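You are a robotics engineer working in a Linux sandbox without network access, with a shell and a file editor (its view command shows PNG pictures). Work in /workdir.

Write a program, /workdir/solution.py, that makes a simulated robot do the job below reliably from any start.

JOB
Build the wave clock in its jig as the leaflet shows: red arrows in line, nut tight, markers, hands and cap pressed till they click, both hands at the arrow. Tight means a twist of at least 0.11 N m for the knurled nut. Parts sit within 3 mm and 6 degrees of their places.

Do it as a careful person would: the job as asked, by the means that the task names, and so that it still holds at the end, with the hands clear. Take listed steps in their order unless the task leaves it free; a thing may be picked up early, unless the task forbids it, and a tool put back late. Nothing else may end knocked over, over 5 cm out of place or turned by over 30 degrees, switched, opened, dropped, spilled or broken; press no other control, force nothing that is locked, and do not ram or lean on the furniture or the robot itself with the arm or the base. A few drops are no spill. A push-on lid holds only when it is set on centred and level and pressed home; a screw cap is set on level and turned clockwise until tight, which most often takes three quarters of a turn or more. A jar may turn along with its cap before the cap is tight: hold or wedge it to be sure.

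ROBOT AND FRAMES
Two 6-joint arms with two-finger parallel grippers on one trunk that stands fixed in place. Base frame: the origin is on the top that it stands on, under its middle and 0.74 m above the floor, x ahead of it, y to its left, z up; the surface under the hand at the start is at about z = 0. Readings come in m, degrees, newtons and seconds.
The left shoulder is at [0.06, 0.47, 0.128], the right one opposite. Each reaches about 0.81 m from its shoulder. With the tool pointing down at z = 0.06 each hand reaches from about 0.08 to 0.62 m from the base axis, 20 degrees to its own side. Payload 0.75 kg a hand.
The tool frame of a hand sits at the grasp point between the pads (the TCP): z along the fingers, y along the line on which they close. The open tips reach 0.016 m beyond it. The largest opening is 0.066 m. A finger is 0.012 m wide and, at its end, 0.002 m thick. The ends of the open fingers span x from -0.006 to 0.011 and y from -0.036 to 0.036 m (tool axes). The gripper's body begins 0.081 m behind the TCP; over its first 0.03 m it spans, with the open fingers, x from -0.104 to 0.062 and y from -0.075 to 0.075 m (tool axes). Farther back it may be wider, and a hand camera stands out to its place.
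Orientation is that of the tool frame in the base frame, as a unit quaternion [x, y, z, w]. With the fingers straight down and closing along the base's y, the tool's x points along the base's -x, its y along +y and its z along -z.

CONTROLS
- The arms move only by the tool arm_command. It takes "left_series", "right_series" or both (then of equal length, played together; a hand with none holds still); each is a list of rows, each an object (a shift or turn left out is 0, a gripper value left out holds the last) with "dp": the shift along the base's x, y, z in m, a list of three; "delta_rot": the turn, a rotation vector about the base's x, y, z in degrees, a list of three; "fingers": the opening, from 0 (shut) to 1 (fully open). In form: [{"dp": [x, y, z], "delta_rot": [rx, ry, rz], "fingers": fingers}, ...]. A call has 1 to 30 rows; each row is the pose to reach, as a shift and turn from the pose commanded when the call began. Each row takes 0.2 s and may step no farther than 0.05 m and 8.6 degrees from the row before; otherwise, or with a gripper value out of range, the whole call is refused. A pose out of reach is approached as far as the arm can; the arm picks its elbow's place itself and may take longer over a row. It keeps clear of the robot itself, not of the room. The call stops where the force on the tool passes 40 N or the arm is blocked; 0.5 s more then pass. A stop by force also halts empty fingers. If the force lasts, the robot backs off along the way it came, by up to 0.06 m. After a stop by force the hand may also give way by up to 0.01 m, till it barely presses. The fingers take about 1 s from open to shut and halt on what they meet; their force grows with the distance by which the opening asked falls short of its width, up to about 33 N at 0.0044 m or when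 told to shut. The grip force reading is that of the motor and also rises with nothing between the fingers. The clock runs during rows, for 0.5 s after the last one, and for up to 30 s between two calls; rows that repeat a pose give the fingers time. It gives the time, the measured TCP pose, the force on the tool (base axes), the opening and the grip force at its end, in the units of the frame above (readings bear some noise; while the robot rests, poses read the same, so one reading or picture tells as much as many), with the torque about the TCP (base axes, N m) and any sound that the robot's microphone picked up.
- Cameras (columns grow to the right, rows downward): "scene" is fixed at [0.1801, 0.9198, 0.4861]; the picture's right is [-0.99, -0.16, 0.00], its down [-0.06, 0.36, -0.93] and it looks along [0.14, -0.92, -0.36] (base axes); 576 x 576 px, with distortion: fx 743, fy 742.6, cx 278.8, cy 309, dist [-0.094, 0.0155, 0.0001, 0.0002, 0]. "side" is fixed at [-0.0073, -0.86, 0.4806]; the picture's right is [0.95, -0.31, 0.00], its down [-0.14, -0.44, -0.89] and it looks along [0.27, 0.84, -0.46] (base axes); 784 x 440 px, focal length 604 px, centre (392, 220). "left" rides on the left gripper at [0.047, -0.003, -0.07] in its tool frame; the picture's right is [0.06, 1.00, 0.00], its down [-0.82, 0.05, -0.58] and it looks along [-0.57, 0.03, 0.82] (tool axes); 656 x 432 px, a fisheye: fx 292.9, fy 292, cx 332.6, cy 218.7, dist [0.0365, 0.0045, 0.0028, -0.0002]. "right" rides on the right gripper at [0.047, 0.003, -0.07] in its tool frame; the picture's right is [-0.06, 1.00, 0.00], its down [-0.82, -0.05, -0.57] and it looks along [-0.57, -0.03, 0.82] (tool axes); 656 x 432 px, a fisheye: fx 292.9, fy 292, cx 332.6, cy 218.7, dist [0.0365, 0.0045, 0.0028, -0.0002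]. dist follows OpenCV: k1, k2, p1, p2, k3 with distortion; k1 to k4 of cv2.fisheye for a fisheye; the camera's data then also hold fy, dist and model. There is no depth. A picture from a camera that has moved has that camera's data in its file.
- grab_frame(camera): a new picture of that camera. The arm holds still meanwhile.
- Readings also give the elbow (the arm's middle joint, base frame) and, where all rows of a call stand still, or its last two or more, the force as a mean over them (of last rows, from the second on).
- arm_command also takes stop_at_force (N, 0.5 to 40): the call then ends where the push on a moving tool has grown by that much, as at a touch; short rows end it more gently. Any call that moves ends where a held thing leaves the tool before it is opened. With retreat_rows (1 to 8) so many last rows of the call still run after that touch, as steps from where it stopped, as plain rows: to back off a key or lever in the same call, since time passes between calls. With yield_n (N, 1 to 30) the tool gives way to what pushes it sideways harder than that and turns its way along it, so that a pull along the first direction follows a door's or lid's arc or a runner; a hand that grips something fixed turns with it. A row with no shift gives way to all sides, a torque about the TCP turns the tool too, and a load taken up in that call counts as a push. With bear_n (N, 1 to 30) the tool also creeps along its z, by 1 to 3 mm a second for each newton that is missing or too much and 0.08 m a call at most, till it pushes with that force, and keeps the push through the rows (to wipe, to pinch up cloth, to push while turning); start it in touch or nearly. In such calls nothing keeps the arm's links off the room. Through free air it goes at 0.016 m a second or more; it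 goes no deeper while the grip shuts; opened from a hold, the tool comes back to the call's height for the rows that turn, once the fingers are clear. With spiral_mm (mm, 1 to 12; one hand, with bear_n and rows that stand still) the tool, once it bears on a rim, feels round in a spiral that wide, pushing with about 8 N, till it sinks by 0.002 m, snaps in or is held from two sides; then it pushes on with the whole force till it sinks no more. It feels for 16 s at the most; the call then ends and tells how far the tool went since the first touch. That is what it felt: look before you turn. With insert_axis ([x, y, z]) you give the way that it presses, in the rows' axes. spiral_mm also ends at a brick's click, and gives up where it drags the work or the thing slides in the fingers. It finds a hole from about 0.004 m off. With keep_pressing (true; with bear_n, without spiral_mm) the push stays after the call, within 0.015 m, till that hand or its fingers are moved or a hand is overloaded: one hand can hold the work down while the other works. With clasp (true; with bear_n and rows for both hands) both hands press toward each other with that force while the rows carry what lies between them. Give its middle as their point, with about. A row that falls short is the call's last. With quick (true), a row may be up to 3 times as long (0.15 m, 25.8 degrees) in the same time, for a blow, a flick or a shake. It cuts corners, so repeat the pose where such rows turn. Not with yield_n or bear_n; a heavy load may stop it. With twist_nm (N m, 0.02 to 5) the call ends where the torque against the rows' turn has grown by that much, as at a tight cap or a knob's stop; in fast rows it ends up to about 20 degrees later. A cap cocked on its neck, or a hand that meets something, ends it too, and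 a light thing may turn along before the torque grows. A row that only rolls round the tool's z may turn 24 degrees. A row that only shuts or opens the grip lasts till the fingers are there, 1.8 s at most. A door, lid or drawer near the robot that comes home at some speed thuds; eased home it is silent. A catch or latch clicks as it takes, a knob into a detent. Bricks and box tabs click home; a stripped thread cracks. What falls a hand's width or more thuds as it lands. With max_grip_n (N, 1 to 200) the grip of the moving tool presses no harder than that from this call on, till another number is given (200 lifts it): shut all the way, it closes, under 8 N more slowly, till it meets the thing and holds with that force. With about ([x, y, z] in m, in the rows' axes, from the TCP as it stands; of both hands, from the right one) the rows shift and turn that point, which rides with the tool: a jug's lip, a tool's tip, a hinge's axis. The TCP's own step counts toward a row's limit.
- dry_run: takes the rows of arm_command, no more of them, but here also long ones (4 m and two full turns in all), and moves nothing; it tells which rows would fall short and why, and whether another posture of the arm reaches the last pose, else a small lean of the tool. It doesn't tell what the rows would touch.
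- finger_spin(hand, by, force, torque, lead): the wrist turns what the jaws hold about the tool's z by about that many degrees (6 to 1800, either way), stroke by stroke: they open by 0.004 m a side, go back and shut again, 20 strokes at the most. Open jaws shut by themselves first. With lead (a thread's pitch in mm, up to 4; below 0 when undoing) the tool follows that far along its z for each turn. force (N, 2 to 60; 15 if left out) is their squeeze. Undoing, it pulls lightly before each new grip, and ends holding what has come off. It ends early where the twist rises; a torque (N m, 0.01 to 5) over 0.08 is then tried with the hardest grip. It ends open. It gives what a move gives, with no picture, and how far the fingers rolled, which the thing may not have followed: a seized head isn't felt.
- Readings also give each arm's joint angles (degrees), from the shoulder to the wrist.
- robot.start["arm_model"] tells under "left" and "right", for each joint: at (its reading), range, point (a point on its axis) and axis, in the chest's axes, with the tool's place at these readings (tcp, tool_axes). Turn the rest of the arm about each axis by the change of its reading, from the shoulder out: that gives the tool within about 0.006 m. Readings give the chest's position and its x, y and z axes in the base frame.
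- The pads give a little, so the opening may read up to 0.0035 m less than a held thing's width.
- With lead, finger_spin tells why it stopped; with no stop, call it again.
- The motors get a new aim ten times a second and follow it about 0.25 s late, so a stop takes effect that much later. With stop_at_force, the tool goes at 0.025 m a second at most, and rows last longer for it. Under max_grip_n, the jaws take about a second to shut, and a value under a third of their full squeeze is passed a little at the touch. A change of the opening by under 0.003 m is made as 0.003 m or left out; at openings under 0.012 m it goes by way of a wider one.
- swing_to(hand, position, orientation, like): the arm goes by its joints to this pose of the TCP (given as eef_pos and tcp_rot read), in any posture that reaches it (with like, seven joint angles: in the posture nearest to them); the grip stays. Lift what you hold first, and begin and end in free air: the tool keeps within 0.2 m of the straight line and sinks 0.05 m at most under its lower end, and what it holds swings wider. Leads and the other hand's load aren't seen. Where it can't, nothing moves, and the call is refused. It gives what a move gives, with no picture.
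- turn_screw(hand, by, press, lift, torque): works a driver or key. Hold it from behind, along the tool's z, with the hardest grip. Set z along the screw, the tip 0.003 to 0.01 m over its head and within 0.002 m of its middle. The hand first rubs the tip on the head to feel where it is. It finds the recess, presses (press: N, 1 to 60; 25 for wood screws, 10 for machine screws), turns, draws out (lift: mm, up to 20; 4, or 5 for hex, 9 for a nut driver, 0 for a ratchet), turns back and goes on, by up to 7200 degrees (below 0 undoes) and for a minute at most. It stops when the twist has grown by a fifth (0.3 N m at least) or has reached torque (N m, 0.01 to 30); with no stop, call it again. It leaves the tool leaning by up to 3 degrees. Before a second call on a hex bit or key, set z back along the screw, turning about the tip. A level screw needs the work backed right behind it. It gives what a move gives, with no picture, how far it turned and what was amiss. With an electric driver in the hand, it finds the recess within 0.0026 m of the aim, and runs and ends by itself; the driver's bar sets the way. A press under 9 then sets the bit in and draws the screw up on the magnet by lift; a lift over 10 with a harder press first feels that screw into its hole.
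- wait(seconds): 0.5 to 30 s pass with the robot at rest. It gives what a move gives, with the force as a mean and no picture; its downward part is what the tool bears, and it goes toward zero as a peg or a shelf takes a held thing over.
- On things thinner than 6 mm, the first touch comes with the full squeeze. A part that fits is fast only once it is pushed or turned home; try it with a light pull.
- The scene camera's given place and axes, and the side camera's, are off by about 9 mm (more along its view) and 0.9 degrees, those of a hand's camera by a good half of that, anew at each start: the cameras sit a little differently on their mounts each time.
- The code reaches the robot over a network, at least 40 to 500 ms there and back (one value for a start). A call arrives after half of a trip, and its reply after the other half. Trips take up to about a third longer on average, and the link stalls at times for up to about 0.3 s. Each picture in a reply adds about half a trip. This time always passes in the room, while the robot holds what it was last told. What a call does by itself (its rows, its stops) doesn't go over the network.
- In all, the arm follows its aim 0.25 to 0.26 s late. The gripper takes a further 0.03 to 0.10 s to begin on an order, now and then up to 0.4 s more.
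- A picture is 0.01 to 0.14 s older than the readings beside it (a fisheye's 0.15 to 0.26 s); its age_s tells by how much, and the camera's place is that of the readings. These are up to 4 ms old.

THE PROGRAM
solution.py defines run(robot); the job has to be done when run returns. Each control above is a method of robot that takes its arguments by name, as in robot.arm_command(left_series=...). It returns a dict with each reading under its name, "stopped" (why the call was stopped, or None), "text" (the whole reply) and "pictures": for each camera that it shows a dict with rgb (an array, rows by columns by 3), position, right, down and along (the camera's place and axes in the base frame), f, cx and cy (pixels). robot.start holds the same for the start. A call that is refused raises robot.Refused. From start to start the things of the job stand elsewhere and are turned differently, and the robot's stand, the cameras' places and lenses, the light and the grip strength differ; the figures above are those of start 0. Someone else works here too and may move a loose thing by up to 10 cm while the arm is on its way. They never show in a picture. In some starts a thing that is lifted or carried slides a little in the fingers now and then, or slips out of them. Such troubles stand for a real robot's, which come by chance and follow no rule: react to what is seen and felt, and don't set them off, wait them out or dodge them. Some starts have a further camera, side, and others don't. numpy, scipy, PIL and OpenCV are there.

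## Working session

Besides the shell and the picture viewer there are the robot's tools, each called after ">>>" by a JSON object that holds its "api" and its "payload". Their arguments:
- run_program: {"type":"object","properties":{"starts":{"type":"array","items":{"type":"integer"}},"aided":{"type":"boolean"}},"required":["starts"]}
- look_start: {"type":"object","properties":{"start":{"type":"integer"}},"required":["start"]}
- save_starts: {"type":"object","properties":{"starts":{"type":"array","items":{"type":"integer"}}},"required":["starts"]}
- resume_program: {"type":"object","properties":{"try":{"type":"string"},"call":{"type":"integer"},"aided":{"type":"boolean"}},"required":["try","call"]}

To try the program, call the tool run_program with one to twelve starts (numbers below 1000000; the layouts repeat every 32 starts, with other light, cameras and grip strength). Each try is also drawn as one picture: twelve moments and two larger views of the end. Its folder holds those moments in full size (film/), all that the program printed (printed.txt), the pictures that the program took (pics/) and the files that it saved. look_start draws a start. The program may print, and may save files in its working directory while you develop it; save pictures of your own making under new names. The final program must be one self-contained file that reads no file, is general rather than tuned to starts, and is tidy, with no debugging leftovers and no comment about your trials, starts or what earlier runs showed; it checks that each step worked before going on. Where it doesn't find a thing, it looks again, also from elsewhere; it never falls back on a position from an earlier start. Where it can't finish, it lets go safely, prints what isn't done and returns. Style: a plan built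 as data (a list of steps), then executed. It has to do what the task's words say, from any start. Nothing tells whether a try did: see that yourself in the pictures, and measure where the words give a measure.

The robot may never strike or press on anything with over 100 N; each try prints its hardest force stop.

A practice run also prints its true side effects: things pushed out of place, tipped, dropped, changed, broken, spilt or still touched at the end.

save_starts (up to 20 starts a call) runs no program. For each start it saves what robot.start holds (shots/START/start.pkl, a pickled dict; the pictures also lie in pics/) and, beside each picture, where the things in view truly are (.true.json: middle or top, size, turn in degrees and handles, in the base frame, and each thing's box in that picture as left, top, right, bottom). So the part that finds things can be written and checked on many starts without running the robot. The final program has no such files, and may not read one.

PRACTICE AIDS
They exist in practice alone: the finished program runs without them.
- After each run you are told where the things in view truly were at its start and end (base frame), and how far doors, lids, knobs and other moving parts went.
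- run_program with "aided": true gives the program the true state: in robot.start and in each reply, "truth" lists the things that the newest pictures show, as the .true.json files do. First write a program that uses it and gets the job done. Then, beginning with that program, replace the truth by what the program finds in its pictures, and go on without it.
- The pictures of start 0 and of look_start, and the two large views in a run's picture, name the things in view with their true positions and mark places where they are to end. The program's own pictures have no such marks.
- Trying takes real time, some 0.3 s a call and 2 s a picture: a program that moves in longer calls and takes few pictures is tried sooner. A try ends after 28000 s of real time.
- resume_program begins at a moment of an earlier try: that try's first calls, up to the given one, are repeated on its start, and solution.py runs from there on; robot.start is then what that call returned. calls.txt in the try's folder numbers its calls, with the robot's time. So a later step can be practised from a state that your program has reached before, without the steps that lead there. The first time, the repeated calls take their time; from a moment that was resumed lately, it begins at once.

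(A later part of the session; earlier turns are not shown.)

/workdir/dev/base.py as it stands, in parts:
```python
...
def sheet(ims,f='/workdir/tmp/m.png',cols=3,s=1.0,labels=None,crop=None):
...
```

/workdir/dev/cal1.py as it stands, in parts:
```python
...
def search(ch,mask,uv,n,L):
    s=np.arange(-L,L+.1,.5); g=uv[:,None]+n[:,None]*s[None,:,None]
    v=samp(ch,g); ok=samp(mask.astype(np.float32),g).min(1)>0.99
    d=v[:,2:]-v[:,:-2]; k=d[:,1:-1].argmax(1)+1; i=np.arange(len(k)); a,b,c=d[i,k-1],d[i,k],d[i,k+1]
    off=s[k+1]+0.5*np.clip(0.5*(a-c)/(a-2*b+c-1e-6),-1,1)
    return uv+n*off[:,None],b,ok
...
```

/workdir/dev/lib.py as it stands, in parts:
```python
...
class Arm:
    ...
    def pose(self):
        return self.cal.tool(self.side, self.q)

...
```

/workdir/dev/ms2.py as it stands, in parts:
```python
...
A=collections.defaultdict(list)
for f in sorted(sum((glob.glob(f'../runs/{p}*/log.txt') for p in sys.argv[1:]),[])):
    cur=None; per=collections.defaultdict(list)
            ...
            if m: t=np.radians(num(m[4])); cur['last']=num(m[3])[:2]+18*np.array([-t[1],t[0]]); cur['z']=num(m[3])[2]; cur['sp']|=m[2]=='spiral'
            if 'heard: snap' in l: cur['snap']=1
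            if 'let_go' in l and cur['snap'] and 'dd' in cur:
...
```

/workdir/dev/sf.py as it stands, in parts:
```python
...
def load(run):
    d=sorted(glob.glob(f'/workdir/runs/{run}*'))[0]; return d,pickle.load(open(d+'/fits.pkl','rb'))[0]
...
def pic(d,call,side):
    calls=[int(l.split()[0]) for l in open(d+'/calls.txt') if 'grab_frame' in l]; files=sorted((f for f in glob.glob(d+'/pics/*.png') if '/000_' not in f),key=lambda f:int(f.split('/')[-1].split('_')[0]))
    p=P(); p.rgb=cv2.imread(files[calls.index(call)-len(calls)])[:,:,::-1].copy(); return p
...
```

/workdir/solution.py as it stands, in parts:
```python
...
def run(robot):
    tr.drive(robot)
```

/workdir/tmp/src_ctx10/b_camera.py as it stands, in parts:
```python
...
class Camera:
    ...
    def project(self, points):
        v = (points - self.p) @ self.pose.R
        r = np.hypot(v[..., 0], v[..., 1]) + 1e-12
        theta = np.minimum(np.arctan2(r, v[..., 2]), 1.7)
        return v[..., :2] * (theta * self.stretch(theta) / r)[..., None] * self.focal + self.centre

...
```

>>> {"api": "run_program", "payload": {"starts": [34,35,36,38,45,48,51,60]}}

```text
start 34: the program ran to its end; ended at 2352 s after 911 calls; force stops 0; side effects: none; picture: runs/040_start34/film.png
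truly, at the start (base frame, m): clock movement middle [0.246, -0.394, 0.027], turned 149.0 degrees; poured clock dial middle [0.294, 0.398, 0.043], turned -117.0 degrees; rubber washer middle [0.372, -0.121, 0.018], turned -94.0 degrees; brass washer middle [0.368, -0.181, 0.017], turned -94.0 degrees; knurled nut middle [0.364, -0.241, 0.019], turned -94.0 degrees; large hour marker middle [0.149, -0.03, 0.008], turned 157.0 degrees; large hour marker middle [0.152, -0.13, 0.014], turned -97.0 degrees; large hour marker middle [0.147, -0.17, 0.014], turned -97.0 degrees; large hour marker middle [0.142, -0.209, 0.014], turned -97.0 degrees; small hour marker middle [0.145, 0.083, 0.008], turned -9.0 degrees; small hour marker middle [0.197, -0.096, 0.014], turned -94.0 degrees; small hour marker middle [0.187, -0.174, 0.014], turned -97.0 degrees; small hour marker middle [0.182, -0.214, 0.014], turned -97.0 degrees; small hour marker middle [0.305, 0.051, 0.014], turned 47.0 degrees; small hour marker middle [0.366, -0.045, 0.008], turned -56.0 degrees; small hour marker middle [0.226, -0.179, 0.014], turned -97.0 degrees
truly, at the end (base frame, m): clock movement middle [0.31, 0.099, 0.057], turned -90.0 degrees; poured clock dial middle [0.3, 0.099, 0.052], turned -90.0 degrees; rubber washer middle [0.299, 0.1, 0.048], turned -54.0 degrees; brass washer middle [0.3, 0.099, 0.056], turned -55.0 degrees; knurled nut middle [0.299, 0.099, 0.059], turned -64.0 degrees; large hour marker middle [0.396, 0.099, 0.057], turned -174.0 degrees; large hour marker middle [0.3, 0.003, 0.057], turned -112.0 degrees; large hour marker middle [0.204, 0.099, 0.057], turned -128.0 degrees; large hour marker middle [0.3, 0.195, 0.057], turned -69.0 degrees; small hour marker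 middle [0.217, 0.051, 0.057], turned 7.0 degrees; small hour marker middle [0.252, 0.016, 0.057], turned -93.0 degrees; small hour marker middle [0.217, 0.147, 0.057], turned -142.0 degrees; small hour marker middle [0.383, 0.147, 0.057], turned -38.0 degrees; small hour marker middle [0.348, 0.016, 0.057], turned 56.0 degrees; small hour marker middle [0.383, 0.051, 0.057], turned -42.0 degrees; small hour marker middle [0.252, 0.182, 0.057], turned -37.0 degrees
all done, call 909

start 35: the simulator could not run this start; take another

start 36: the program ran to its end; ended at 2192 s after 946 calls; force stops 0; side effects: none; picture: runs/040_start36/film.png
truly, at the start (base frame, m): clock movement middle [0.288, -0.407, 0.027], turned -147.0 degrees; poured clock dial middle [0.288, 0.282, 0.043], turned -117.0 degrees; rubber washer middle [0.473, -0.167, 0.018], turned -62.0 degrees; brass washer middle [0.501, -0.22, 0.017], turned -62.0 degrees; knurled nut middle [0.529, -0.274, 0.019], turned -62.0 degrees; large hour marker middle [0.244, -0.066, 0.008], turned -68.0 degrees; large hour marker middle [0.312, -0.174, 0.014], turned -87.0 degrees; large hour marker middle [0.287, -0.217, 0.008], turned -51.0 degrees; large hour marker middle [0.251, -0.135, 0.008], turned 177.0 degrees; small hour marker middle [0.223, 0.006, 0.008], turned 115.0 degrees; small hour marker middle [0.338, -0.098, 0.006], turned -176.0 degrees; small hour marker middle [0.354, -0.212, 0.014], turned -87.0 degrees; small hour marker middle [0.356, -0.252, 0.014], turned -87.0 degrees; small hour marker middle [0.39, -0.13, 0.014], turned -87.0 degrees; small hour marker middle [0.392, -0.17, 0.014], turned -87.0 degrees; small hour marker middle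 [0.394, -0.21, 0.014], turned -87.0 degrees
truly, at the end (base frame, m): clock movement middle [0.36, 0.049, 0.057], turned -90.0 degrees; poured clock dial middle [0.35, 0.049, 0.052], turned -87.0 degrees; rubber washer middle [0.349, 0.05, 0.048], turned -51.0 degrees; brass washer middle [0.35, 0.049, 0.056], turned -88.0 degrees; knurled nut middle [0.349, 0.049, 0.059], turned -135.0 degrees; large hour marker middle [0.446, 0.055, 0.057], turned -66.0 degrees; large hour marker middle [0.355, -0.047, 0.057], turned -69.0 degrees; large hour marker middle [0.344, 0.145, 0.057], turned 77.0 degrees; large hour marker middle [0.254, 0.043, 0.057], turned -166.0 degrees; small hour marker middle [0.307, -0.037, 0.057], turned 108.0 degrees; small hour marker middle [0.403, -0.031, 0.057], turned 151.0 degrees; small hour marker middle [0.264, 0.092, 0.057], turned -69.0 degrees; small hour marker middle [0.43, 0.102, 0.057], turned -9.0 degrees; small hour marker middle [0.436, 0.006, 0.057], turned -83.0 degrees; small hour marker middle [0.27, -0.004, 0.057], turned -69.0 degrees; small hour marker middle [0.297, 0.129, 0.057], turned -114.0 degrees
all done, call 943

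start 38: the simulator could not run this start; take another

start 45: the simulator could not run this start; take another

start 48: the simulator could not run this start; take another

start 51: the program ran to its end; ended at 2369 s after 977 calls; force stops 0; side effects: none; picture: runs/040_start51/film.png
truly, at the start (base frame, m): clock movement middle [0.107, -0.285, 0.027], turned 15.0 degrees; poured clock dial middle [0.265, 0.336, 0.043], turned -105.0 degrees; rubber washer middle [0.36, -0.095, 0.018], turned -90.0 degrees; brass washer middle [0.36, -0.155, 0.017], turned -90.0 degrees; knurled nut middle [0.36, -0.215, 0.019], turned -90.0 degrees; large hour marker middle [0.14, 0.0, 0.008], turned 6.0 degrees; large hour marker middle [0.145, -0.071, 0.008], turned -95.0 degrees; large hour marker middle [0.103, -0.152, 0.008], turned -80.0 degrees; large hour marker middle [0.281, -0.296, 0.008], turned -24.0 degrees; small hour marker middle [0.242, -0.08, 0.014], turned -90.0 degrees; small hour marker middle [0.242, -0.12, 0.014], turned -90.0 degrees; small hour marker middle [0.242, -0.16, 0.014], turned -90.0 degrees; small hour marker middle [0.242, -0.2, 0.014], turned -90.0 degrees; small hour marker middle [0.327, -0.068, 0.008], turned -134.0 degrees; small hour marker middle [0.282, -0.12, 0.014], turned -90.0 degrees; small hour marker middle [0.282, -0.16, 0.014], turned -90.0 degrees
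truly, at the end (base frame, m): clock movement middle [0.31, 0.1, 0.057], turned -90.0 degrees; poured clock dial middle [0.299, 0.1, 0.052], turned -89.0 degrees; rubber washer middle [0.299, 0.099, 0.048], turned -43.0 degrees; brass washer middle [0.299, 0.1, 0.056], turned -34.0 degrees; knurled nut middle [0.299, 0.1, 0.059], turned -24.0 degrees; large hour marker middle [0.395, 0.101, 0.057], turned 37.0 degrees; large hour marker middle [0.301, 0.004, 0.057], turned -108.0 degrees; large hour marker middle [0.203, 0.098, 0.057], turned -124.0 degrees; large hour marker middle [0.297, 0.196, 0.057], turned 53.0 degrees; small hour marker middle [0.348, 0.017, 0.057], turned -104.0 degrees; small hour marker middle [0.252, 0.016, 0.057], turned -74.0 degrees; small hour marker middle [0.215, 0.146, 0.057], turned -43.0 degrees; small hour marker middle [0.345, 0.184, 0.057], turned -28.0 degrees; small hour marker middle [0.383, 0.053, 0.057], turned 179.0 degrees; small hour marker middle [0.217, 0.05, 0.057], turned -75.0 degrees; small hour marker middle [0.249, 0.182, 0.057], turned -27.0 degrees
all done, call 975

start 60: the program ran to its end; ended at 2782 s after 942 calls; force stops 0; side effects: none; picture: runs/040_start60/film.png
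truly, at the start (base frame, m): clock movement middle [0.306, -0.412, 0.027], turned 58.0 degrees; poured clock dial middle [0.154, 0.251, 0.043], turned -122.0 degrees; rubber washer middle [0.41, -0.143, 0.018], turned -82.0 degrees; brass washer middle [0.419, -0.203, 0.017], turned -82.0 degrees; knurled nut middle [0.427, -0.262, 0.019], turned -82.0 degrees; large hour marker middle [0.149, -0.064, 0.008], turned -65.0 degrees; large hour marker middle [0.032, -0.079, 0.008], turned 33.0 degrees; large hour marker middle [0.141, -0.226, 0.008], turned -110.0 degrees; large hour marker middle [0.159, -0.281, 0.014], turned -101.0 degrees; small hour marker middle [0.333, 0.029, 0.014], turned 70.0 degrees; small hour marker middle [0.123, -0.021, 0.008], turned -53.0 degrees; small hour marker middle [0.206, -0.25, 0.014], turned -101.0 degrees; small hour marker middle [0.198, -0.289, 0.014], turned -101.0 degrees; small hour marker middle [0.302, -0.115, 0.008], turned 105.0 degrees; small hour marker middle [0.297, -0.213, 0.006], turned 77.0 degrees; small hour marker middle [0.245, -0.257, 0.014], turned -101.0 degrees
truly, at the end (base frame, m): clock movement middle [0.26, 0.049, 0.057], turned -90.0 degrees; poured clock dial middle [0.249, 0.049, 0.052], turned -90.0 degrees; rubber washer middle [0.249, 0.05, 0.048], turned -45.0 degrees; brass washer middle [0.249, 0.049, 0.056], turned -40.0 degrees; knurled nut middle [0.249, 0.049, 0.059], turned -65.0 degrees; large hour marker middle [0.345, 0.049, 0.057], turned -18.0 degrees; large hour marker middle [0.153, 0.05, 0.057], turned 33.0 degrees; large hour marker middle [0.249, -0.047, 0.057], turned 156.0 degrees; large hour marker middle [0.25, 0.145, 0.057], turned -116.0 degrees; small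 hour marker middle [0.201, -0.034, 0.057], turned 127.0 degrees; small hour marker middle [0.297, -0.034, 0.057], turned -38.0 degrees; small hour marker middle [0.166, 0.002, 0.057], turned -86.0 degrees; small hour marker middle [0.298, 0.132, 0.057], turned -116.0 degrees; small hour marker middle [0.332, 0.001, 0.057], turned 105.0 degrees; small hour marker middle [0.166, 0.098, 0.057], turned -67.0 degrees; small hour marker middle [0.202, 0.133, 0.057], turned -116.0 degrees
#176 Setback: the small marker is no longer where it was seen.
#619 Setback: the small marker was not gripped.
all done, call 940
```

```bash
cd /workdir; ls -d runs/040*; for d in runs/040_start{35,38,45,48}; do ls $d 2>/dev/null | head -5; tail -2 $d/log.txt 2>/dev/null| cut -c1-150; done; df -h /workdir | tail -1; free -g | head -2; for d in runs/040_start{34,36,51,60}; do echo $d; grep -E "see (hour|minute|red)|check_clock" $d/log.txt | sed -E 's/ +/ /g; s/, / /g; s/cpu.*//; s/\[[0-9. -]*\] yaw/yaw/g' | cut -c1-140; done
```

```text
runs/040_start34
runs/040_start35
runs/040_start36
runs/040_start38
runs/040_start45
runs/040_start48
runs/040_start51
runs/040_start60
ck_0.pkl
ck_1.pkl
ck_2.pkl
log.txt
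pics
#69 DONE 2 clock 172.5
#69 STEP 3 parts found
ck_0.pkl
ck_1.pkl
ck_2.pkl
log.txt
pics
#70 DONE 2 clock 166.7
#70 STEP 3 parts found
ck_0.pkl
ck_1.pkl
ck_2.pkl
log.txt
pics
#70 DONE 2 clock 175.5
#70 STEP 3 parts found
ck_0.pkl
ck_1.pkl
ck_2.pkl
log.txt
pics
#69 DONE 2 clock 178.4
#69 STEP 3 parts found
/dev/vda        252G  7.0G   75G   9% /
               total        used        free      shared  buff/cache   available
Mem:               3           0           3           0           0           3
runs/040_start34
#784 see hour hand d [-0.0 0.0 -0.3] yaw1.2 tilt0.8 sup 0.86/184 dial yaw0.7 tilt0.0 jig yaw 0.2 
#831 see minute hand d [-0.7 0.5 0.6] yaw-0.0 tilt0.1 sup 0.64/159 dial yaw-0.0 tilt0.0 jig yaw 0.2 
#892 see red cap d [-0.4 -0.4 1.8] yaw0.2 tilt0.3 sup 0.99/82 dial yaw-0.1 tilt0.0 jig yaw 0.2 
#903 see red cap d [-0.3 0.2 0.3] yaw0.1 tilt0.2 sup 1.00/82 dial yaw-0.1 tilt0.0 jig yaw 0.2 
#909 fit check_clock minute hand d [-0.7 0.1 0.1] [-0. 0.1 0.3] sup 0.57/210 -> yaw0.1 tilt0.1
#909 fit check_clock red cap d [-0.4 0.3 0.0] [-0.1 -0. -0. ] sup 0.94/87 -> yaw60.1 tilt0.1
runs/040_start36
#873 see hour hand d [-0.3 -0.0 0.4] yaw2.0 tilt1.0 sup 0.87/195 dial yaw3.8 tilt0.0 jig yaw 0.1 
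#906 see minute hand d [-0.5 0.4 0.2] yaw1.5 tilt1.1 sup 0.63/184 dial yaw3.4 tilt0.0 jig yaw 0.1 
#936 see red cap d [-0.1 0.6 0.3] yaw1.7 tilt0.2 sup 0.96/88 dial yaw3.3 tilt0.0 jig yaw 0.1 
#943 fit check_clock minute hand d [-0.5 0.1 0.6] [-0.1 0.1 0.7] sup 0.51/201 -> yaw2.1 tilt0.1
#943 fit check_clock red cap d [-0.4 0.4 0.4] [-0. 0. -0.] sup 0.95/92 -> yaw61.6 tilt0.0
runs/040_start51
#883 see hour hand d [0.1 0.3 -0.2] yaw1.8 tilt0.7 sup 0.88/190 dial yaw1.6 tilt0.0 jig yaw 0.3 
#933 see minute hand d [0.8 -0.6 -0.1] yaw1.3 tilt0.4 sup 0.65/164 dial yaw1.3 tilt0.0 jig yaw 0.3 
#969 see red cap d [0.3 -0.8 0.2] yaw0.9 tilt0.2 sup 1.00/83 dial yaw1.3 tilt0.0 jig yaw 0.3 
#975 fit check_clock minute hand d [0.2 -0.4 0.5] [-0. 0.1 0.7] sup 0.57/209 -> yaw1.3 tilt0.1
#975 fit check_clock red cap d [0.4 -0.2 0.3] [-0. -0. -0.] sup 0.95/89 -> yaw75.8 tilt0.0
runs/040_start60
#874 see hour hand d [0.8 0.4 0.0] yaw-0.0 tilt1.0 sup 0.89/210 dial yaw-0.1 tilt0.0 jig yaw 0.3 
#903 see minute hand d [0.5 -0.0 0.4] yaw-0.7 tilt1.2 sup 0.64/203 dial yaw-0.1 tilt0.0 jig yaw 0.3 
#933 see red cap d [0.2 0.3 0.5] yaw0.1 tilt0.1 sup 0.98/92 dial yaw-0.1 tilt0.0 jig yaw 0.3 
#940 fit check_clock minute hand d [0.2 -0.2 0.3] [-0.1 0.2 -0.1] sup 0.59/223 -> yaw-0.0 tilt0.2
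#940 fit check_clock red cap d [0.3 0.0 0.2] [-0.1 -0. 0. ] sup 0.97/89 -> yaw75.1 tilt0.1
```

```bash
cd /workdir/dev; cat > ins.py <<'E'
# insertion statistics: python ins.py run...
import re,glob,sys
for f in sorted(sum((glob.glob(f'../runs/{p}*/log.txt') for p in sys.argv[1:]),[])):
    out=[]; cur=''; yaws=[]
    for l in open(f):
        m=re.search(r'plan_move (large|small|hour|minute|red).* (left|right) .* to dial',l)
        if m: out.append(cur); cur=m[1][0].upper()+m[2][0]+':'
        if 'STEP' in l and cur: out.append(cur); cur=''
        if not cur: continue
        m=re.match(r'#\d+ +(peck|rub|spiral|push\d+) (at )?',l)
        if m: cur+={'peck':'p','rub':'r','spiral':'S','push12':'1','push20':'2','push26':'3','push31':'4'}.get(m[1],'')
        if 'let_go' in l: cur+='|'
        if 'heard: snap' in l: cur+='*'
        if 'heard: pop' in l: cur+='POP'
        if 'Setback' in l: cur+='!'
    print(f[8:].split('/')[0].replace('_start','_'),' '.join(o for o in out if o))
E
python ins.py 040; cd ../runs; for d in 040_start{34,36,51,60}; do echo -n "${d/_start/_} :"; awk '/STEP/{s=$3; got=0} /fit refit dial_shape/{ if(s>=9 && !got){got=1; match($0,/yaw-?[0-9.]+/); printf " %s", substr($0,RSTART+3,RLENGTH-3)} }' $d/log.txt; echo; done
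```

```text
040_34 Ll:p*1| Lr:*p| Lr:p1*2| Ll:ppp1*2| Sl:p*1| Sr:p*1| Sr:p1*2| Sl:p*1| Sr:p*1| Sl:p*1| Sl:p*1| Sl:p1*2| Hl:p*1| Ml:p*1| Rr:pppppS1|1*2
040_35 
040_36 Ll:p*1| Lr:p*1| Lr:p*1| Ll:p*1| Sr:p*1| Sr:ppppp*S| Sr:p*1| Sr:p*1| Sr:ppppp*S| Sr:p1*2| Sl:p1*2| Sl:p*1| Hr:p*1| Mr:pr*1| Rr:p1*2|
040_38 
040_45 
040_48 
040_51 Ll:ppp*1| Lr:ppp*1| Lr:ppp*1| Ll:ppp*1| Sr:p*1| Sr:p*1| Sr:p*1| Sr:p*1| Sl:p*1| Sl:p*1| Sl:p1*2| Sl:p12*3| Hl:p*1| Ml:pr*1| Rr:p1*2|
040_60 Ll:*p| Lr:ppp1*2| Lr:p*1| Lr:p*1| Sr:p1*2POP|1*2 Sr:ppp1*2| Sr:!| Sr:p*1| Sr:p*1| Sr:pppp*1| Sr:p*1| Sr:p*1| Sr:p*1| Hr:pr*1| Mr:p*1| Rr:p1*2|
040_34 : 0.3 0.3 0.2 -1.2 -0.8 -0.8 -0.5 -0.5 0.1 0.3 -1.0 -1.7 -1.1 -0.7 -0.2 0.9 0.7 0.1 -0.0
040_36 : 0.0 0.0 0.2 1.8 2.1 2.2 2.7 3.1 3.1 2.1 2.0 2.1 2.4 4.0 4.3 4.4 3.7 3.3 3.3
040_51 : 0.4 0.3 0.3 0.2 1.2 0.9 1.6 1.4 0.2 -0.3 0.0 1.2 1.1 1.5 1.3 2.4 1.7 1.5 1.3
040_60 : 0.1 0.1 0.2 -1.1 -0.9 -0.9 -0.4 -0.6 -1.0 -1.5 -0.7 -0.5 0.1 0.4 0.2 -0.2 -0.1 -0.1 -0.1
```

```bash
cd /workdir; dmesg 2>/dev/null | grep -i -E "oom|killed" | tail -6 | cut -c1-200; free -m; cat > dev/endv.py <<'E'
# last check pictures of runs: python endv.py prefix...
from sf import *
ims=[];lab=[]
for d in sorted(sum((glob.glob(f'/workdir/runs/{p}*') for p in sys.argv[1:]),[])):
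    try: F=pickle.load(open(d+'/fits.pkl','rb'))[0]
    except Exception: continue
    S=[f for f in F if f[1]=='check_clock']
    if not S: continue
    c,side,cam,w=S[-1][4][0]; p=pic(d,c,side); u=cam.project(S[-1][3].pose.p*[1,1,0]+Z*.055).round().astype(int)
    im=cv2.copyMakeBorder(p.rgb,200,200,200,200,cv2.BORDER_CONSTANT)[u[1]+40:u[1]+360,u[0]+40:u[0]+360]
    ims.append(np.ascontiguousarray(im)); lab.append(d.split('/')[-1])
sheet(ims,cols=4,labels=lab)
E
cd dev; python endv.py 040; sed -n '/^class Picture/,/^def /p' ../src/b_camera.py
```

```text
               total        used        free      shared  buff/cache   available
Mem:            3984         271        3794          13          86        3713
Swap:              0           0           0
class Picture:
    """A hand camera's picture with the joint angles it was taken at, and its colours sorted."""

    def __init__(self, side, data, q, width, cal):
        self.side, self.q, self.width, self.rgb, self.cal = side, q, width, data['rgb'], cal
        self.lens = Camera(MOUNT[side], np.array([data['f'], data['fy']]), np.array([data['cx'], data['cy']]) - 0.5, data['dist'])
        self.sightings, self.equations, self.layers = {}, None, {}

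    def layer(self, name):
        if name not in self.layers:
            self.layers[name] = getattr(self, 'make_' + name)()
        return self.layers[name]

    def make_colour(self):
        """Linear colours, scaled so that the green bench has the same colour in every light."""
        colour = LINEAR[self.rgb]
        coarse = cv2.resize(colour, None, fx=0.25, fy=0.25, interpolation=cv2.INTER_AREA).reshape(-1, 3)
        bench = coarse[(coarse[:, 0] < 0.7 * coarse[:, 1]) & (coarse[:, 2] < 0.85 * coarse[:, 1]) & (coarse[:, 1] > 0.03)]
        if len(bench) < 200:
            return colour
        cast = np.median(bench / bench[:, 1:2], axis=0)
        gain = (np.array([0.43, 1, 0.55]) / cast) ** 0.6 * 0.2 / np.percentile(bench[:, 1], 65)
        return colour * gain.astype(np.float32)

    def make_smooth(self):
        return cv2.GaussianBlur(self.layer('colour'), (0, 0), 1.0)

    def make_light(self):
        return self.layer('colour').mean(2)

    def make_shade(self):
        return np.sqrt(self.layer('light'))

    def make_tint(self):
        """Colours in which a change of hue counts for more than a change of brightness."""
        root = np.sqrt(self.layer('colour') + 0.002)
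        return root - 0.7 * root.mean(2, keepdims=True)

    def make_warmth(self):
        return self.layer('colour')[..., 0] - 0.8 * self.layer('colour')[..., 1]

    def make_hue(self):
        """Logarithms of red over green and of blue over green."""
        logs = np.log(self.layer('smooth') + 0.003)
        return np.dstack([logs[..., 0] - logs[..., 1], logs[..., 2] - logs[..., 1]])

    def make_bench(self):
        red, blue = self.layer('hue').transpose(2, 0, 1)
        return ((red < -0.3) & (blue < -0.15)).astype(np.float32)

    def make_wood(self):
        red, blue = self.layer('hue').transpose(2, 0, 1)
        return ((red > 0.05) & (blue < -0.5) & (red < 1.3)).astype(np.float32)

    def make_black(self):
        red, blue = self.layer('hue').transpose(2, 0, 1)
        return ((self.layer('smooth').mean(2) < 0.05) & (red > -0.3) & (red < 0.45) & (blue > -0.55) & (blue < 0.5)).astype(np.float32)

    def make_gold(self):
        red, blue = self.layer('hue').transpose(2, 0, 1)
        gleam = (red > -0.25) & (blue < -0.4) & (red + 0.25 * blue < -0.17)
        return np.maximum((blue < -1.95) & (red < 1.1), 0.7 * gleam).astype(np.float32)

    def make_steel(self):
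        red, blue = self.layer('hue').transpose(2, 0, 1)
        return ((self.layer('smooth').mean(2) > 0.04) & (red > -0.25) & (red < 0.3) & (blue > -0.5) & (blue < 0.3)).astype(np.float32)

    def make_red(self):
        red, blue = self.layer('hue').transpose(2, 0, 1)
        return ((red > 1.2) & (red - blue > 1.2) & (blue > -0.9)).astype(np.float32)

    def make_clear(self):
        """1 where neither the fingers nor the lens's rim hide the view."""
        clear = np.zeros(self.rgb.shape[:2], np.uint8)
        cv2.circle(clear, tuple(self.lens.centre.astype(int).tolist()), 322, 1, -1)
        clear[:3], clear[-3:], clear[:, :3], clear[:, -3:] = 0, 0, 0, 0
        for sign in (1, -1):
            corners = finger_points(FINGER_HULL, self.width, sign)
            chords = corners[:, None, None] + (corners - corners[:, None])[:, :, None] * np.linspace(0, 1, 12)[:, None]
            cv2.polylines(clear, self.lens.at(self.cal.mount(self.side)).project(chords).reshape(-1, 12, 2).round().astype(np.int32), False, 0, 5)
        count, labels, stats, _ = cv2.connectedComponentsWithStats(clear, connectivity=4)
        return (labels == 1 + stats[1:, cv2.CC_STAT_AREA].argmax()).astype(np.float32)

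    def forget(self):
        self.layers = {}
```

View /workdir/tmp/m.png

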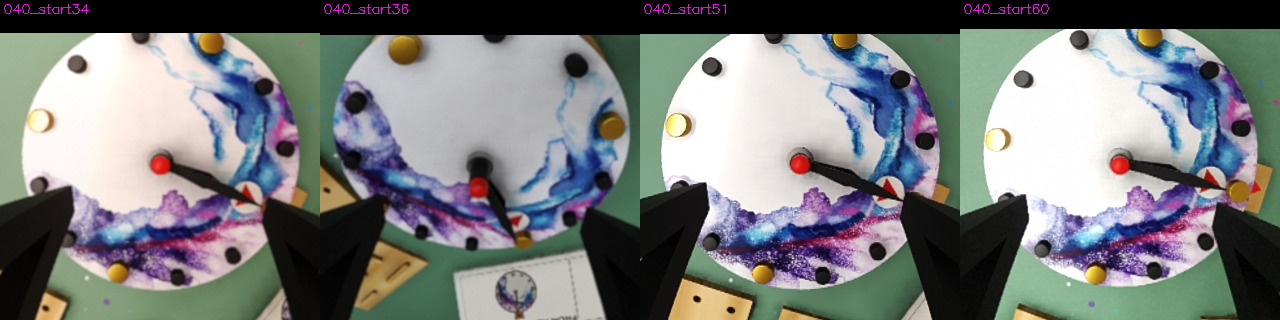

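```bash
cd /workdir; wc -l src/*.py dev/lib.py; cat solution.py; free -m; ls runs | tail -20
```

```text
   149 src/a_geometry.py
   241 src/b_camera.py
   134 src/c_calibration.py
   152 src/d_landmarks.py
   182 src/e_arm.py
   137 src/f_parts.py
    60 src/g_room.py
   218 src/h_bench.py
   184 src/i_stock.py
   360 src/j_handling.py
   543 src/k_job.py
  2360 dev/lib.py
  4720 total
import sys
sys.path.insert(0, '/workdir/dev')
import tr
def run(robot):
    tr.drive(robot)
               total        used        free      shared  buff/cache   available
Mem:            3984         341        3561          13         314        3642
Swap:              0           0           0
037_start47
037_start49
037_start52
037_start55
037_start56
038_start0
039_start34
039_start41
039_start47
039_start49
039_start52
039_start62
040_start34
040_start35
040_start36
040_start38
040_start45
040_start48
040_start51
040_start60
```

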